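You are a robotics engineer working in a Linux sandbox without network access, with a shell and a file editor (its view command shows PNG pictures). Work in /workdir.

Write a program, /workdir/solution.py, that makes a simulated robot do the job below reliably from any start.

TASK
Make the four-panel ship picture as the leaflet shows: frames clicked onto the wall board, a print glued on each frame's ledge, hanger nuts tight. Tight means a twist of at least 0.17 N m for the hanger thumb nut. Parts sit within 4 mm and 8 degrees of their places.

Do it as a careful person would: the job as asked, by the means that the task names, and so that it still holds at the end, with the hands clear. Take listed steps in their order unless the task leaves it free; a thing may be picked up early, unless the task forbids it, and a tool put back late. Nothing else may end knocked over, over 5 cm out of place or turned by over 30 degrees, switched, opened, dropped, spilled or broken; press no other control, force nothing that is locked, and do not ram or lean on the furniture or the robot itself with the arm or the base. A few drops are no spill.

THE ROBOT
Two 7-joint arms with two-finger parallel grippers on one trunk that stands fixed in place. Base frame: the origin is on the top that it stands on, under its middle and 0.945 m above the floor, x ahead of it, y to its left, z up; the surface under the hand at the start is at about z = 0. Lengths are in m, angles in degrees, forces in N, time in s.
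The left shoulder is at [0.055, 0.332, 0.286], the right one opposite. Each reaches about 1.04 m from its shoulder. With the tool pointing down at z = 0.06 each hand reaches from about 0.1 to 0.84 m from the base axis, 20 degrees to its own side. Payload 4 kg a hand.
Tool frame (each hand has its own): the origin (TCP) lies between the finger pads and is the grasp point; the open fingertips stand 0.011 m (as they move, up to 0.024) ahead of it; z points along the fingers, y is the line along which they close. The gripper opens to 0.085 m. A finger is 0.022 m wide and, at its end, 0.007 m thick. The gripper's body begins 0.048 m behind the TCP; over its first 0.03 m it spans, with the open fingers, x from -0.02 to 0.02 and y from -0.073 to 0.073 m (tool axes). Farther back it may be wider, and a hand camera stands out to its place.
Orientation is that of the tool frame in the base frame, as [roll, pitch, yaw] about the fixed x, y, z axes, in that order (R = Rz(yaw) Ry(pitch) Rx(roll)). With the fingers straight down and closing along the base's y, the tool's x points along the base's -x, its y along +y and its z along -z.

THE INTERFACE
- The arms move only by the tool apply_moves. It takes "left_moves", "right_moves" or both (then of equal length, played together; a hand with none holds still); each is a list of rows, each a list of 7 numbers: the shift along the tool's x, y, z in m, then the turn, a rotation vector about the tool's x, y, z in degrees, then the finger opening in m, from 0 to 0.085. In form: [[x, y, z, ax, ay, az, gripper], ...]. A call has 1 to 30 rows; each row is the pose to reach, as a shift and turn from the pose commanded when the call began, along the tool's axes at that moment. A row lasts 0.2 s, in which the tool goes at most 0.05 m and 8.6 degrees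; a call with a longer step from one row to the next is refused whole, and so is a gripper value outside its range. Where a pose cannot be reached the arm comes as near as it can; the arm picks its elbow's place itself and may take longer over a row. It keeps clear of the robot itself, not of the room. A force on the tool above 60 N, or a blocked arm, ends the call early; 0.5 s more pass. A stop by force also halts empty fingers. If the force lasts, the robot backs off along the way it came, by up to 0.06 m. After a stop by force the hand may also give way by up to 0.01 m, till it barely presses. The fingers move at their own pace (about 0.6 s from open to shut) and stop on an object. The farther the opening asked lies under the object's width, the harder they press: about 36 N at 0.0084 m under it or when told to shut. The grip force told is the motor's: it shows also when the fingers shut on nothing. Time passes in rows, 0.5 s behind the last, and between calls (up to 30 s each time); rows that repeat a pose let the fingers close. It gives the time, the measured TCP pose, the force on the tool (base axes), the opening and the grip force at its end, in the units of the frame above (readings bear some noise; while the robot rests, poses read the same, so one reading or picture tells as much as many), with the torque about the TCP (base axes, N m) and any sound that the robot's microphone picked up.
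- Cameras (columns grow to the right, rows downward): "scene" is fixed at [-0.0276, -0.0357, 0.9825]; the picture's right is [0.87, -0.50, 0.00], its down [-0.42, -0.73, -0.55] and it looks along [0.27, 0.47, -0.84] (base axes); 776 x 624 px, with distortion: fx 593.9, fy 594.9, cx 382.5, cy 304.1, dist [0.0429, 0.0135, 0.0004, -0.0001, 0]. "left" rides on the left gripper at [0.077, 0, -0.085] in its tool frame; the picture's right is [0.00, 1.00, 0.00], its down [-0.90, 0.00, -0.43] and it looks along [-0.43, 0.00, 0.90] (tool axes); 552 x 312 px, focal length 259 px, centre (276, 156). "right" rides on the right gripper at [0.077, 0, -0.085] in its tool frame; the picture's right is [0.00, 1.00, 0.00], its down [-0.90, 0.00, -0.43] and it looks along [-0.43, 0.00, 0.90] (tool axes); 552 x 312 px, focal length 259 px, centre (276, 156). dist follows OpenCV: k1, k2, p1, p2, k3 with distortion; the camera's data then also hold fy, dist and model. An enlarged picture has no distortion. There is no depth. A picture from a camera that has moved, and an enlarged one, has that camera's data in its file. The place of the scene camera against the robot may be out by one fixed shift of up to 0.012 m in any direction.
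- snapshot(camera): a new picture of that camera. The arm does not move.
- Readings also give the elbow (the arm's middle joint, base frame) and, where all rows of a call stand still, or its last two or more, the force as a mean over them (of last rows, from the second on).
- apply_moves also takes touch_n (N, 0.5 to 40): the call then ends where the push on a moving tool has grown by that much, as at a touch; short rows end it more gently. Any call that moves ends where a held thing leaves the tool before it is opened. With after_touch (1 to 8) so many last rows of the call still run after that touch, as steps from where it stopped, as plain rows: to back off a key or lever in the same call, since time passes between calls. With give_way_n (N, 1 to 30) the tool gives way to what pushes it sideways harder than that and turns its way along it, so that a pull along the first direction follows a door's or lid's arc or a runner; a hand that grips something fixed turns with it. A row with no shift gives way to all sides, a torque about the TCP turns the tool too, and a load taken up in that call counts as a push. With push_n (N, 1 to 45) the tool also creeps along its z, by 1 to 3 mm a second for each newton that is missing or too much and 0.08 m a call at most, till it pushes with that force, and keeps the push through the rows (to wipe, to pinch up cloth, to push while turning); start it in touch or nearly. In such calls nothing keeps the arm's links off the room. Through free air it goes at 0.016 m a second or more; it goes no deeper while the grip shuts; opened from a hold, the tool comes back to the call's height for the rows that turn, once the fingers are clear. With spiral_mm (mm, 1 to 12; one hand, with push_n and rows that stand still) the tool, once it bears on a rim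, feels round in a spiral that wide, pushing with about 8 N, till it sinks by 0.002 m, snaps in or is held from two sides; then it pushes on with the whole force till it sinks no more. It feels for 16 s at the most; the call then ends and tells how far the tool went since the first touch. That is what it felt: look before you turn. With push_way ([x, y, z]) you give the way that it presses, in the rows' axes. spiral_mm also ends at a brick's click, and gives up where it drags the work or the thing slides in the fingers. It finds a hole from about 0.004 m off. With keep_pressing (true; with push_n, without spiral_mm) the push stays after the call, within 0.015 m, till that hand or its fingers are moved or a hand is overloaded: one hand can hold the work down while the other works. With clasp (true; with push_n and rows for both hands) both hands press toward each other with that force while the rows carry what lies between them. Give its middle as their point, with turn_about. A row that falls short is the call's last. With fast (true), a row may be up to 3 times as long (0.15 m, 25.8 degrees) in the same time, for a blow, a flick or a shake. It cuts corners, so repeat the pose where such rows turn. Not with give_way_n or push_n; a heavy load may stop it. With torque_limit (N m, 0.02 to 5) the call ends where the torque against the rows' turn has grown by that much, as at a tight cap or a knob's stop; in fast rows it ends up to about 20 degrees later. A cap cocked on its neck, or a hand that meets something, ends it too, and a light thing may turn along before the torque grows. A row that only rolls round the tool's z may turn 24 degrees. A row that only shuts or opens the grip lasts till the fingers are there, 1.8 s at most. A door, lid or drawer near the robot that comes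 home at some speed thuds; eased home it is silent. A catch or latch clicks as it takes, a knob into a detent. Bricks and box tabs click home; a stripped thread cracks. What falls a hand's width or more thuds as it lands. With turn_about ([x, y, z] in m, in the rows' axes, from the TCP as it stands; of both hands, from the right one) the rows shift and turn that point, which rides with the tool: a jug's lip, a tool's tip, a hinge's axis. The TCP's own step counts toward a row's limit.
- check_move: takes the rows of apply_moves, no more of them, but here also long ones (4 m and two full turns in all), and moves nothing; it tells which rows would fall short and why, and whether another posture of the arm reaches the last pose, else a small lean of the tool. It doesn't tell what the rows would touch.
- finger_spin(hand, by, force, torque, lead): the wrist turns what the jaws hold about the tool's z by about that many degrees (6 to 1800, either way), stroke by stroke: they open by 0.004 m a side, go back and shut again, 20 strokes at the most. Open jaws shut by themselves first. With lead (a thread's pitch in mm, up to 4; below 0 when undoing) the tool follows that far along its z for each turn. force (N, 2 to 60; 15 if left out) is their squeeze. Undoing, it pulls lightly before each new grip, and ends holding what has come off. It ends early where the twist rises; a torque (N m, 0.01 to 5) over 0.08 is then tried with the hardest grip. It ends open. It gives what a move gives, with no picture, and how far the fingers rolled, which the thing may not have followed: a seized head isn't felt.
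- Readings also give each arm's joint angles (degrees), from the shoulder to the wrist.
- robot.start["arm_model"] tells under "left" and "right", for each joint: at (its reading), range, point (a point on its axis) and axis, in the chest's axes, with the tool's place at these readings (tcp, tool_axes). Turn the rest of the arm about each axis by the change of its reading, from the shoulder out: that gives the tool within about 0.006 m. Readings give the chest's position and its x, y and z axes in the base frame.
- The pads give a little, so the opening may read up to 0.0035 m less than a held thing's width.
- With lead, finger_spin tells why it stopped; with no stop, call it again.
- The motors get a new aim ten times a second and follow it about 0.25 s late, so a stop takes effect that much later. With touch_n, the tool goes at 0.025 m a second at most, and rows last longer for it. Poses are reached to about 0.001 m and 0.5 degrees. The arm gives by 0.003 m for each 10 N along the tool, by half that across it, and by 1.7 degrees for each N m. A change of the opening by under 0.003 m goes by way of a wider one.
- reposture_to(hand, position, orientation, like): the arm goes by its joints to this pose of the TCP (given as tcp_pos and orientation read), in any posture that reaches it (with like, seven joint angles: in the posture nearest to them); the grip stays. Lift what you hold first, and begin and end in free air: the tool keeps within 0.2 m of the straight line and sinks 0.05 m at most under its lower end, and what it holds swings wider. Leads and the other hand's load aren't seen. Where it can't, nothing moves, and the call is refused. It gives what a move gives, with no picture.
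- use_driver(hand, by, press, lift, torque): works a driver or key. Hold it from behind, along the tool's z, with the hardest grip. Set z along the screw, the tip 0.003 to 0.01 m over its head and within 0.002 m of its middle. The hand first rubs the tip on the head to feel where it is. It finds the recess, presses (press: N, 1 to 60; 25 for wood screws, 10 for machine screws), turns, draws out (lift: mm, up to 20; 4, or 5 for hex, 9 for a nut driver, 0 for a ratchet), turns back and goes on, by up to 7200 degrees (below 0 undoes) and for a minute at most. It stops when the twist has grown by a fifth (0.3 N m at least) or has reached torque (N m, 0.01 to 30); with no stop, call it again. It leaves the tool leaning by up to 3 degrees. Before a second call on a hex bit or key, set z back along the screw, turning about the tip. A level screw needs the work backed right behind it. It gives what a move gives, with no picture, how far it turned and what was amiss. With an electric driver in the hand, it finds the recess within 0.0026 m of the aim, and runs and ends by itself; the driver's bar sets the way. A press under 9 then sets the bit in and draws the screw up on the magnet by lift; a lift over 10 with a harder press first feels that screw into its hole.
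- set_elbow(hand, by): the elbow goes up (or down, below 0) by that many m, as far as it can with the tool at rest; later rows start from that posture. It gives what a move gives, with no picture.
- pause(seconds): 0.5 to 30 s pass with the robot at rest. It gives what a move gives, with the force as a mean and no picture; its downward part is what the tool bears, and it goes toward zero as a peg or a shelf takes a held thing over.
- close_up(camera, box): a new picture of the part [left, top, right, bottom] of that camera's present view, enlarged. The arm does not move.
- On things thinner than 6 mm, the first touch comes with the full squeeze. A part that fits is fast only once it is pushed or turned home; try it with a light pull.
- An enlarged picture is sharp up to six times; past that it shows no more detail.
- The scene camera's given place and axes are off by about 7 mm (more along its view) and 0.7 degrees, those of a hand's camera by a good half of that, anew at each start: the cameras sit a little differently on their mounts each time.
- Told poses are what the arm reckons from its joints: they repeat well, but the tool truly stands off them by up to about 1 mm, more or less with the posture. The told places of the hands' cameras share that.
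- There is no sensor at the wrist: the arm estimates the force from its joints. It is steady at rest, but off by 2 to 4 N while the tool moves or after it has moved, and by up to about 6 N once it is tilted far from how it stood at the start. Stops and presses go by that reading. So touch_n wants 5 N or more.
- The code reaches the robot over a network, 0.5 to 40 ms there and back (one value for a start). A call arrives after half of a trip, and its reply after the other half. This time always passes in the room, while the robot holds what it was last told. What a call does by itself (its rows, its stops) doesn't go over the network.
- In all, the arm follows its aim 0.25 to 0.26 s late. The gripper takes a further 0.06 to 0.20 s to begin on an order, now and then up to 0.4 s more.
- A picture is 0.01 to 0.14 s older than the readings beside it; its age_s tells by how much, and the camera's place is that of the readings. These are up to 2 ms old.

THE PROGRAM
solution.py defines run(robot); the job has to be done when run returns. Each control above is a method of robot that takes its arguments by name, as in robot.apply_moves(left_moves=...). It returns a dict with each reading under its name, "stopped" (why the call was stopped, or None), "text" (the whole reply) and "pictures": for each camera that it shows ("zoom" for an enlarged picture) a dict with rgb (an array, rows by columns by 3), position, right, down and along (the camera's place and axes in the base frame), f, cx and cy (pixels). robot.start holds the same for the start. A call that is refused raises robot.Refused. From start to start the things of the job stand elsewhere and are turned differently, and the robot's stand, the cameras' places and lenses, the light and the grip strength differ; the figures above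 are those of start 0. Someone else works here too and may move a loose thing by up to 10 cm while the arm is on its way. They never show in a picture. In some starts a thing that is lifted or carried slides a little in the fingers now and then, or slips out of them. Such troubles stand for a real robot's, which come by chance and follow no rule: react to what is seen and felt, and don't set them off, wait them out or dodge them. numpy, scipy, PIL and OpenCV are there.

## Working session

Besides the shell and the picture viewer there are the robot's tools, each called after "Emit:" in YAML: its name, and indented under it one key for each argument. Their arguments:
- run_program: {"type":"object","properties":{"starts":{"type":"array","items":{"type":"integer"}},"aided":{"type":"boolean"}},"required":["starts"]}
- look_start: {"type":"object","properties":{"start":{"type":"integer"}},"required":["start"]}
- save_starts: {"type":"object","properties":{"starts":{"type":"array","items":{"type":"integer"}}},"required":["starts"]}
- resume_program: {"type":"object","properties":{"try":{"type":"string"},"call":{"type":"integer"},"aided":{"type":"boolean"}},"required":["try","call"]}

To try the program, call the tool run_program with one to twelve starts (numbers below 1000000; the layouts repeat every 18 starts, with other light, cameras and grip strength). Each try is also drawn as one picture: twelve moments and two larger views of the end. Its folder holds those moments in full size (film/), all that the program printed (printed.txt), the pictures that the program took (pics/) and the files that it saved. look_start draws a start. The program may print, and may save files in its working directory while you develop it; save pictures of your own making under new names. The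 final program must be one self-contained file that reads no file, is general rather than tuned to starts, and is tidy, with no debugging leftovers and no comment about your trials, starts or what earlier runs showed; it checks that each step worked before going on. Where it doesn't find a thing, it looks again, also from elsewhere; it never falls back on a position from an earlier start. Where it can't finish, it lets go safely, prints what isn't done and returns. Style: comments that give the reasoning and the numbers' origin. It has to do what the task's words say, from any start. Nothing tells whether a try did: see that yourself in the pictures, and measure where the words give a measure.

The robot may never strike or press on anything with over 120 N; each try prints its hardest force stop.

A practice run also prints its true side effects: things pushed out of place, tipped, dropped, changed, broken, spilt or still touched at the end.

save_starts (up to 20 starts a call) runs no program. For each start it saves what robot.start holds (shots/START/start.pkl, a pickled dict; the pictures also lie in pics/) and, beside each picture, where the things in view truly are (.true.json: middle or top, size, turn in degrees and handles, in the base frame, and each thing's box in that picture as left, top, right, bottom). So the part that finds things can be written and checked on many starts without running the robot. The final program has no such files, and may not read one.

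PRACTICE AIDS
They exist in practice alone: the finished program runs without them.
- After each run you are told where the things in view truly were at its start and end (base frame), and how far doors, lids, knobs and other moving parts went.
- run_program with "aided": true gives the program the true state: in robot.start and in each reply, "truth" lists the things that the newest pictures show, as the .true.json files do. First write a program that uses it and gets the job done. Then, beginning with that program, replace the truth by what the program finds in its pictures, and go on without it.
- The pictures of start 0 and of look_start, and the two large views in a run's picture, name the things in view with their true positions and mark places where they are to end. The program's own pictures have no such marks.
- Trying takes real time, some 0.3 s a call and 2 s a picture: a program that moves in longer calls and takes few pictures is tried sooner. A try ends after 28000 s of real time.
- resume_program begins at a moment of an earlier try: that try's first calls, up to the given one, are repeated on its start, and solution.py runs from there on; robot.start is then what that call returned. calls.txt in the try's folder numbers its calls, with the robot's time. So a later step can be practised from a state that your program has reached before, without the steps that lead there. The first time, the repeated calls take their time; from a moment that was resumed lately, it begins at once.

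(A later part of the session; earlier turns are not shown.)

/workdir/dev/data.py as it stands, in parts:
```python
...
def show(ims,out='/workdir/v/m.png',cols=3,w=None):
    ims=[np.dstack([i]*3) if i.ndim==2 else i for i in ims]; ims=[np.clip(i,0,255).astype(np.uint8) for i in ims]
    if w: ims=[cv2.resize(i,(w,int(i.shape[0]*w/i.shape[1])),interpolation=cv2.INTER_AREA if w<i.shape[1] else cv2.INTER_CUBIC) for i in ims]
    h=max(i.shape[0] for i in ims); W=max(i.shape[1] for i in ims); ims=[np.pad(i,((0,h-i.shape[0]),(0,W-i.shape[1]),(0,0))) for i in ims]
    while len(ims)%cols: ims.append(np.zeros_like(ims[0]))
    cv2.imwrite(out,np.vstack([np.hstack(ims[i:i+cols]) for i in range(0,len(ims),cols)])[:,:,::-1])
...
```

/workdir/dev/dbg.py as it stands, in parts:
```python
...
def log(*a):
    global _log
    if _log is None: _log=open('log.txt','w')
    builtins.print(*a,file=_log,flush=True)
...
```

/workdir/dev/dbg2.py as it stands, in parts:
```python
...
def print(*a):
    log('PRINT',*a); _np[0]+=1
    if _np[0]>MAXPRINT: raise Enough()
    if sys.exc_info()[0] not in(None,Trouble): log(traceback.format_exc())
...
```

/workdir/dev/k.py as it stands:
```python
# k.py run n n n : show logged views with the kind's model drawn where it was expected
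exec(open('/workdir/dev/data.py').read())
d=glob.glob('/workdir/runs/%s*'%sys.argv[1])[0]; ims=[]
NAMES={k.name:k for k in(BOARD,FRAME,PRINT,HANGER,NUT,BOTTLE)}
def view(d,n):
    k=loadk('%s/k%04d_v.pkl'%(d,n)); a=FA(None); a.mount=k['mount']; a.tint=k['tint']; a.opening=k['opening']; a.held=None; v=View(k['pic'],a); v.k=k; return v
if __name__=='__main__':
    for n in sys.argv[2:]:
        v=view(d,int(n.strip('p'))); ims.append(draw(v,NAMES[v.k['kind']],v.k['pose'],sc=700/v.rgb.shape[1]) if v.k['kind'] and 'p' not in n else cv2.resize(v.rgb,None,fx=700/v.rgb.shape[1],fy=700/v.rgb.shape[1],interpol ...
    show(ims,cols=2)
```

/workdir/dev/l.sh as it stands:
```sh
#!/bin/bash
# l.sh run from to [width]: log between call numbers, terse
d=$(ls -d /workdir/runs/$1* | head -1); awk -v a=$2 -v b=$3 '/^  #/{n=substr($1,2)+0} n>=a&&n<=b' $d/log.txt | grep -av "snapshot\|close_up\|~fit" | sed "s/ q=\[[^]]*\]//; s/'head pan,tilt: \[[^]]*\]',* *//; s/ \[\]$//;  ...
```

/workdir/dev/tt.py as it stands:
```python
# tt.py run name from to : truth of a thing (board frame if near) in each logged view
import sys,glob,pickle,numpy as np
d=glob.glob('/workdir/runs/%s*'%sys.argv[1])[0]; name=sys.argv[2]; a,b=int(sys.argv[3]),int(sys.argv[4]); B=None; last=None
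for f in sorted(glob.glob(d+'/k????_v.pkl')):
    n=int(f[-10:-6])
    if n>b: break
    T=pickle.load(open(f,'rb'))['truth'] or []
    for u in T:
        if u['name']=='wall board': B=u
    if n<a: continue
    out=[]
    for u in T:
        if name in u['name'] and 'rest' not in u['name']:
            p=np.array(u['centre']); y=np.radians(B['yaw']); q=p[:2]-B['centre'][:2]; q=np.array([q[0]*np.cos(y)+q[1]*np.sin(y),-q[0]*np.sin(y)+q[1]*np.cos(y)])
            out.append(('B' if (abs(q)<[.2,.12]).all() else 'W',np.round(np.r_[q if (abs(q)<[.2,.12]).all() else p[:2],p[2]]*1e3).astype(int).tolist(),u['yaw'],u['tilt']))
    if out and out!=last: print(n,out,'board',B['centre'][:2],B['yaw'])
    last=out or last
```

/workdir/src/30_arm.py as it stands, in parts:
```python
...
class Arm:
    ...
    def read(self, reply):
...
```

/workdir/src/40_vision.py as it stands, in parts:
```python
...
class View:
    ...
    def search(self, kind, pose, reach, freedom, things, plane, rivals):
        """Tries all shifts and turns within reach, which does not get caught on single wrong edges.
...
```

```bash
cd /workdir; for s in 113 122 127 128 129 130 132 133 134 135 137 138; do echo -n "$s: "; grep -a "touch_n': 5" runs/037_start$s/log.txt | sed 's/.*p=\[[^,]*, [^,]*, \([0-9.]*\)\].*gf=\([0-9]*\).*tz\(.*\)/\1 \3/' | awk '{printf "%s%s ", substr($1,1,5), (NF>9?"":"!")}'; echo; done; for s in 127 134; do grep -a -A3 "^STEP 7" runs/037_start$s/log.txt | grep -a "close_up\|snapshot"; done
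```

```text
113: 144.1 144.1 144.3 144.2 144.3 144.4 144.2 144.4 144.4 144.5 144.3 144.3 144.4 144.3 144.4 144.4 144.5 144.5 140.4 140.3 140.7 140.4 140.5 140.6 
122: 145.0 144.9 145.0 144.8 144.9 144.8 145.0 144.7 144.8 144.6 144.9 144.8 144.7 144.7 144.9 144.5 144.6 144.7 144.6 144.6 144.8 144.5 144.4 144.6 
127: 143.8 143.3 143.5 143.1 143.0 143.4 143.2 143.4 143.1 143.1 143.2 143.0 136.9 136.2 136.1 129.6! 139.4 138.5 138.1 136.8 136.1 135.9 132.8 129.7! 139.0 138.1 137.7 137.1 136.4 135.4 
128: 143.2 142.9 143.0 143.1 143.1 143.0 143.1 143.1 143.2 143.2 143.2 143.2 143.0 143.2 143.4 143.2 143.1 143.2 140.9 140.9 140.9 140.8 141.1 140.8 
129: 143.4 143.5 143.5 143.2 143.2 143.5 143.4 143.3 143.3 143.3 143.3 143.2 143.3 142.9 143.0 143.0 142.8 142.6 136.3 134.3 133.4 131.4 131.3 134.5 
130: 143.1 143.2 143.1 143.2 143.1 142.8 142.9 142.9 142.7 143.0 142.8 142.7 138.0 138.0 137.6 137.2 136.7 136.4 136.1 135.5 135.2 134.1 133.3 131.9 
132: 146.3 146.2 146.3 146.2 146.3 146.2 146.2 146.3 146.2 146.1 146.3 146.1 146.3 146.3 146.2 145.8 145.8 145.9 145.6 145.3 144.9 144.9 144.6 144.5 
133: 144.8 144.7 144.6 144.8 144.6 144.5 144.7 144.4 144.3 144.5 144.3 144.2 144.3 144.1 144.2 144.1 144.1 144.1 143.9 143.7 143.8 143.7 143.6 143.7 
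134: 143.9 143.8 143.8 143.8 144.0 143.7 139.5 139.6 139.1 137.9 138.3 137.4 136.7 135.6 132.0 131.1 134.8 129.2! 139.3 139.0 138.9 138.5 138.3 137.1 136.3 134.8 130.3! 139.1 139.1 138.5 137.4 136.7 136.1 
135: 142.9 142.8 142.8 143.0 143.0 142.9 142.8 142.8 142.7 142.9 142.7 142.9 142.9 142.7 142.7 142.8 142.8 142.7 142.8 142.7 142.7 142.7 142.6 142.7 
137: 141.9 141.4 141.1 140.5 140.4 139.8 139.7 139.4 138.7 138.1 137.3 136.2 143.4 143.4 143.6 143.1 142.8 142.3 142.2 142.2 142.1 141.8 146.5 146.4 
138: 144.1 144.1 144.2 144.1 144.0 144.0 144.0 144.0 144.0 144.1 144.0 148.0 148.3 148.1 148.2 148.1 148.1 148.1 154.2 154.1 154.6 154.1 154.4 154.2 
```

```bash
cd /workdir; n=$(grep -a -B1 "PRINT glue" runs/037_start138/log.txt | head -1 | sed 's/ *#\([0-9]*\).*/\1/'); dev/l.sh 037_start138 $((n-10)) $((n+22)) 150; python3 dev/tt.py 037_start138 bottle 0 900 | cut -c1-60; grep -a "^STEP 1[5-9]\|^STEP 20" runs/037_start138/log.txt
```

```text
    ~see_board board n=879 share=0.86/0.54 d=[0.4,0.2,0.0] r=[0,0,-0.0] | vs truth [-0.9,0.5,-8.0] yaw -0.6 tilt 0/0
    ~pick glue bottle at [0.369,-0.216,0.062] right cost 21 tilt 60 final True
  #127 r t=284 1r[0,0,0,0,0,0,70.0]  p=[155.4,-589.7,368.6] f=[0.5,1.1,0.3] w=70.1 gf=0.1 
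  #129 r t=289 1r[-0.2,-0.3,0,0,0,0,70.0]  p=[386.4,-283.9,100.3] f=[0.2,1.7,0.1] w=70.1 gf=0.0 
    ~reach_for glue bottle n=237 share=0.70/0.53 d=[1.5,0.1,1.0] r=[0,0.4,0.0] | vs truth [1.4,0.2,0.5] yaw 0.0 tilt 0/0
  #131 r t=294 20r[-0.5,0.2,79.2,0.8,0,-0.5,70.0] T6 p=[368.0,-217.8,60.3] f=[0.7,1.7,0.0] w=70.1 gf=0.0 
  #132 r t=296 1r[0,0,0,0,0,0,32.5]  p=[368.6,-218.6,60.4] f=[0.3,2.3,-0.1] w=37.2 gf=12.8 
  #133 r t=297 3r[52.0,0,-30.0,0,0,0,32.5]  p=[368.4,-218.3,120.1] f=[1.7,1.3,-1.9] w=37.2 gf=12.2 
  #134 r t=300 repost dq=85  p=[377.7,-202.5,137.6] f=[1.3,0.3,-0.3] w=31.9 gf=0.1 ['stopped (right hand): the held thing left the tool
PRINT glue the ledges: the right arm was stopped: stopped (right hand): the held thing left the tool
  #135 l t=301 4r[0,0,0,0,0,0,78.0]  p=[156.7,589.0,368.4] f=[0.9,-0.4,0.6] w=78.1 gf=0.1 
  #136 r t=302 4r[0,0,0,0,0,0,32.5]  p=[377.9,-203.4,138.0] f=[0.6,0.3,-0.3] w=31.9 gf=0.1 
    ~see_board board n=690 share=0.89/0.56 d=[-0.3,0.9,0.0] r=[0,0,1.0] | vs truth [0,0.9,-8.0] yaw 0.4 tilt 0/0
    ~seek glue bottle [0.379,-0.202,0.062]
    ~pick glue bottle at [0.347,-0.226,0.062] right cost 9 tilt 60 final True
  #145 r t=317 1r[0,0,0,0,0,0,70.0]  p=[344.9,-300.6,143.8] f=[1.8,1.6,0.2] w=70.1 gf=0.1 
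  #147 r t=320 1r[-0.2,-0.3,0,0,0,0,70.0]  p=[364.2,-294.5,100.5] f=[-0.2,2.1,0.0] w=70.1 gf=0.1 
    ~reach_for glue bottle n=238 share=0.73/0.53 d=[0.5,-0.1,0.2] r=[0,0.3,0.0] | vs truth [0.7,0.1,-0.3] yaw -0.2 tilt 0/0
  #149 r t=325 20r[-0.3,-0.1,79.5,0.5,0,-0.3,70.0] T6 p=[346.3,-227.7,60.5] f=[1.0,0.4,-0.6] w=70.1 gf=0.0 
  #150 r t=326 1r[0,0,0,0,0,0,32.5]  p=[346.3,-227.7,60.4] f=[1.3,0.6,-0.4] w=37.2 gf=13.5 
  #151 r t=327 2r[52.0,0,-30.0,0,0,0,32.5]  p=[345.6,-227.1,120.6] f=[1.7,0.9,-1.4] w=37.2 gf=12.6 
  #154 l t=340 1r[0,0,0,0,0,0,60.0]  p=[156.6,589.0,368.3] f=[-0.5,2.0,1.7] w=60.1 gf=0.2 
  #156 l t=345 3r[-0.5,-0.8,80.2,-0.1,0.3,0.1,60.0]  p=[380.2,141.1,292.4] f=[2.4,-1.1,1.9] w=60.1 gf=0.2 
5 [('W', [368, -218, 63], -82.0, 0)] board [0.213, -0.089] -
138 [('W', [346, -227, 63], -50.0, 0)] board [0.213, -0.089]
165 [('B', [-134, -17, 153], 70.0, 180)] board [0.213, -0.08
185 [('B', [-134, 27, 154], 70.0, 179)] board [0.213, -0.089
187 [('B', [-45, -17, 152], 70.0, 179)] board [0.213, -0.089
207 [('B', [-45, 29, 150], 68.0, 179)] board [0.213, -0.089]
209 [('B', [45, -16, 149], 69.0, 179)] board [0.213, -0.089]
229 [('B', [45, 28, 146], 68.0, 179)] board [0.213, -0.089] 
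231 [('B', [134, 0, 138], 69.0, 167)] board [0.213, -0.089] 
251 [('B', [133, 46, 138], 68.0, 167)] board [0.213, -0.089]
270 [('W', [368, -217, 63], -47.0, 0)] board [0.213, -0.089]
707 [('W', [370, -217, 63], -47.0, 0)] board [0.227, -0.085]
STEP 15 put on hanger 1 call 394 t 752
STEP 16 put on hanger 2 call 553 t 0
STEP 17 put on nut 1 call 574 t 0
STEP 18 tighten nut 1 call 717 t 0
STEP 19 put on nut 2 call 833 t 1641
STEP 20 tighten nut 2 call 874 t 0
```

```bash
cd /workdir; dev/l.sh 037_start138 394 470 165 | grep -av "w=[0-9.]* gf=0\.[0-9] *$" | head -60; python3 dev/tt.py 037_start138 "wall hanger" 394 575 | cut -c1-110
```

```text
STEP 15 put on hanger 1 call 394 t 752
    ~see_board board n=821 share=0.87/0.61 d=[0.5,-1.2,0.0] r=[0,0,-0.9] | vs truth [-1.3,1.0,-8.0] yaw -0.5 tilt 0/0
    ~seek hanger [0.339,0.142,0.002]
    ~seek hanger [0.289,0.284,0.002]
    ~pick hanger at [0.335,0.135,0.012] left cost 7 tilt 0 final True
    ~reach_for hanger n=205 share=0.95/0.57 d=[0.1,-0.4,-0.2] r=[0.9,0.7,0.3] | vs truth [-1.9,-0.1,-0.2] yaw -0.7 tilt 1/0
    ~reach_for hanger n=205 share=0.90/0.56 d=[0.2,0,0.5] r=[-0.3,0.3,-0.1] | vs truth [-2.2,-0.3,0.5] yaw -0.9 tilt 0/0
  #410 l t=779 1r[0,0,0,0,0,0,16.0]  p=[334.7,134.1,34.7] f=[-0.1,-0.1,0.4] w=22.0 gf=15.7 
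  #411 l t=780 3r[0,0,-60.0,0,0,0,16.0]  p=[335.3,134.5,95.2] f=[1.2,2.1,-0.5] w=22.0 gf=14.4 
    ~board_from board n=191 share=0.67/0.51 d=[-0.1,-1.7,0.0] r=[0,0,-0.1] | vs truth [-2.9,0.9,-8.0] yaw -0.6 tilt 0/0
    ~see_load hanger n=148 share=0.89/0.58 d=[1.1,-0.4,-0.3] r=[1.0,0.2,-0.8] | vs truth [-2.0,-0.5,-1.1] yaw -0.4 tilt 1/0
    ~see_load hanger n=148 share=0.90/0.58 d=[1.1,-0.4,-0.3] r=[1.0,0.2,-0.8] | vs truth [-2.0,-0.5,-1.1] yaw -0.4 tilt 1/0
    ~see_load hanger n=148 share=0.92/0.60 d=[0,-0.2,0.3] r=[-0.3,0.1,0.0] | vs truth [-2.2,-0.6,-0.8] yaw -0.4 tilt 1/0
  #415 l t=785 10r[-1.4,1.3,38.1,0,0,-0.9,16.0] T6 p=[298.7,39.8,60.8] f=[0.3,2.1,0.3] w=22.0 gf=15.6 
    ~true_up ([0.4,-0.3,0.1],[0.1,0,0.0]) -> ([0.4,-0.3,0.1],[0.1,0,0.0])
  #416 l t=786 7r[0,0,28.0,0,0,0,16.0] T6 p=[298.9,40.0,54.0] f=[1.9,1.2,2.4] w=22.0 gf=15.5 [TOUCH
  #417 l t=794 6r[0,0,0,0,0,0,16.0] {'push_n': 12,,'spiral_mm': 3} p=[300.4,40.6,37.8] f=[0.1,-0.2,1.0] w=22.0 gf=14.9 ['the left tool went since the first touch: [0
PRINT put on hanger 1: the hanger does not sit in its place
    ~see_board board n=506 share=0.78/0.51 d=[1.6,-0.3,0.0] r=[0,0,-0.2] | vs truth [-1.5,-0.6,-8.0] yaw -0.7 tilt 0/0
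    ~seek hanger [0.306,0.039,0.019]
    ~pick hanger at [0.306,0.04,0.018] left cost 10 tilt 12 final True
    ~reach_for hanger n=205 share=0.88/0.73 d=[0.3,-1.6,2.2] r=[-1.0,-0.8,-0.0] | vs truth [-0.5,-0.5,2.1] yaw -0.7 tilt 42/41
    ~reach_for hanger n=205 share=0.87/0.73 d=[0.4,-0.2,-0.3] r=[0.2,0,-0.0] | vs truth [-0.7,-0.9,2.3] yaw -0.7 tilt 42/41
PRINT put on hanger 1: the hanger is not between the fingers
    ~see_board board n=696 share=0.73/0.49 d=[-1.6,2.4,0.0] r=[0,0,0.0] | vs truth [0.8,1.1,-8.0] yaw -0.6 tilt 0/0
    ~seek hanger [0.306,0.039,0.021]
    ~pick hanger at [0.306,0.031,0.018] left cost 13 tilt 12 final True
    ~reach_for hanger n=186 share=0.87/0.73 d=[-0.2,0.5,-0.1] r=[-3.5,-0.5,-0.1] | vs truth [-0.3,1.3,-0.1] yaw -0.8 tilt 44/40
    ~reach_for hanger n=205 share=0.84/0.72 d=[-0.3,0.6,0.7] r=[1.6,-0.5,0.0] | vs truth [0.7,1.1,0.0] yaw -0.4 tilt 42/40
  #464 l t=923 1r[0,0,0,0,0,0,16.0]  p=[322.0,23.4,37.7] f=[0.5,1.5,1.0] w=22.0 gf=14.7 
  #465 l t=924 3r[-30.2,1.1,-51.9,0,0,0,16.0]  p=[321.6,24.0,97.8] f=[2.4,-0.4,0.3] w=22.0 gf=15.3 
    ~board_from board n=135 share=0.70/0.45 d=[-0.3,0.9,0.0] r=[0,0,0.4] | vs truth [1.7,1.5,-8.0] yaw -0.2 tilt 0/0
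    ~see_load hanger n=140 share=0.65/0.50 d=[-1.0,-0.3,-1.0] r=[1.6,1.0,1.1] | vs truth [0,0.5,-0.9] yaw -2.5 tilt 2/3
    ~see_load hanger n=141 share=0.66/0.51 d=[-1.0,-0.1,-0.3] r=[2.3,0.5,1.3] | vs truth [0.3,0.6,-0.2] yaw -2.3 tilt 2/3
    ~see_load hanger n=146 share=0.92/0.74 d=[-0.5,0.6,1.4] r=[1.2,-1.8,1.8] | vs truth [0.8,1.1,1.2] yaw -0.6 tilt 4/3
  #470 l t=933 10r[-5.9,0.7,37.5,-0.6,0,2.7,16.0] T6 p=[299.9,37.9,62.9] f=[2.0,2.1,1.9] w=22.0 gf=15.1 
    ~true_up ([0,-0.4,-0.5],[0.1,-0.1,0.1]) -> ([0,-0.4,-0.5],[0.1,-0.1,0.1])
396 [('W', [289, 282, 2], 90.0, 0), ('W', [336, 135, 12], -92.0, 0)] board [0.213, -0.089] -85.0
413 [('W', [289, 282, 2], 90.0, 0), ('B', [-118, 96, 77], -86.0, 0)] board [0.213, -0.089] -85.0
421 [('W', [289, 282, 2], 90.0, 0), ('B', [-120, 105, 19], -86.0, 41)] board [0.213, -0.089] -85.0
448 [('W', [289, 282, 2], 90.0, 0), ('B', [-110, 104, 18], -118.0, 40)] board [0.213, -0.089] -85.0
468 [('W', [289, 282, 2], 90.0, 0), ('B', [-120, 96, 76], -82.0, 3)] board [0.213, -0.089] -85.0
474 [('W', [289, 282, 2], 90.0, 0), ('B', [-121, 94, 26], -80.0, 50)] board [0.213, -0.089] -85.0
500 [('W', [289, 282, 2], 90.0, 0), ('B', [-120, 94, 26], -78.0, 45)] board [0.213, -0.089] -85.0
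517 [('W', [289, 282, 2], 90.0, 0), ('B', [-119, 94, 26], -97.0, 43)] board [0.213, -0.089] -85.0
539 [('W', [289, 282, 2], 90.0, 0), ('B', [-119, 98, 75], -85.0, 1)] board [0.213, -0.089] -85.0
547 [('W', [289, 282, 2], 90.0, 0), ('B', [-120, 94, 16], -85.0, 0)] board [0.213, -0.089] -85.0
567 [('B', [120, 92, 76], -84.0, 0), ('B', [-120, 94, 16], -85.0, 0)] board [0.213, -0.089] -85.0
574 [('B', [121, 95, 16], -85.0, 0), ('B', [-120, 94, 16], -85.0, 0)] board [0.213, -0.089] -85.0
```

```bash
cd /workdir; cat > /tmp/t4.py <<'EOF'
import sys; sys.argv=['','035']
exec(open('/workdir/dev/k.py').read().split("if __name__")[0])
import re
ims=[]
for r,steps in(('037_start138',(15,17)),('037_start130',(15,17)),('037_start127',(16,19))):
    d='/workdir/runs/'+r; L=open(d+'/log.txt',errors='ignore').read()
    for s in steps:
        t=L.split('STEP %d '%s)[1]; n=int(re.search(r'#(\d+) snapshot \w+\n    ~board_from',t).group(1)); v=view(d,n)
        im=255*(v.rgb/255)**.7; ims.append(cv2.resize(im[40:312,130:422],None,fx=1.6,fy=1.6,interpolation=cv2.INTER_CUBIC)); print(r,s,n)
show(ims,cols=3)
EOF
OMP_NUM_THREADS=1 python3 /tmp/t4.py
```

```text
037_start138 15 413
037_start138 17 589
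037_start130 15 386
037_start130 17 437
037_start127 16 529
037_start127 19 693
```

View /workdir/v/m.png

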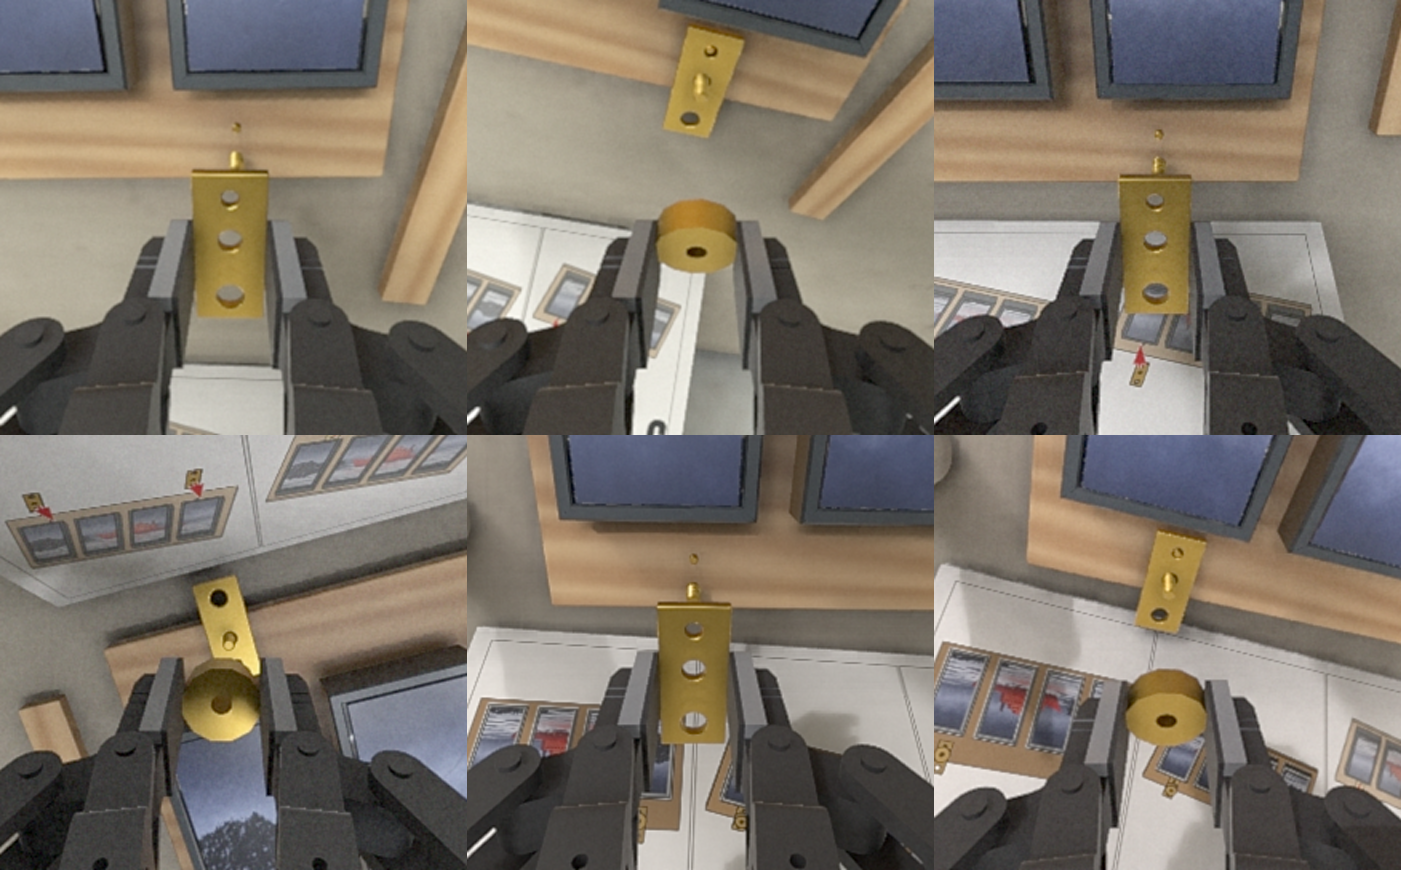

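```bash
cd /workdir; ls; wc -l src/*.py; cat dev/mk.sh; ls runs 2>/dev/null | tail -20
```

```text
dev
pics
runs
shots
solution.py
src
src_bak_035
start0
v
   91 src/10_head.py
  159 src/15_parts.py
  187 src/20_kin.py
  237 src/30_arm.py
  289 src/40_vision.py
  271 src/50_scout.py
  188 src/60_move.py
  395 src/70_job.py
 1817 total
#!/bin/bash
# mk.sh [experiment.py] : program + debugging + experiment -> solution.py
cd /workdir; cat src/[0-9]*.py dev/dbg.py dev/dbg2.py "$@" > solution.py; python3 -c "import ast;ast.parse(open('solution.py').read())"
035_start122
035_start125
035_start54
036_start113
036_start118
036_start122
036_start36
036_start54
037_start113
037_start122
037_start127
037_start128
037_start129
037_start130
037_start132
037_start133
037_start134
037_start135
037_start137
037_start138
```

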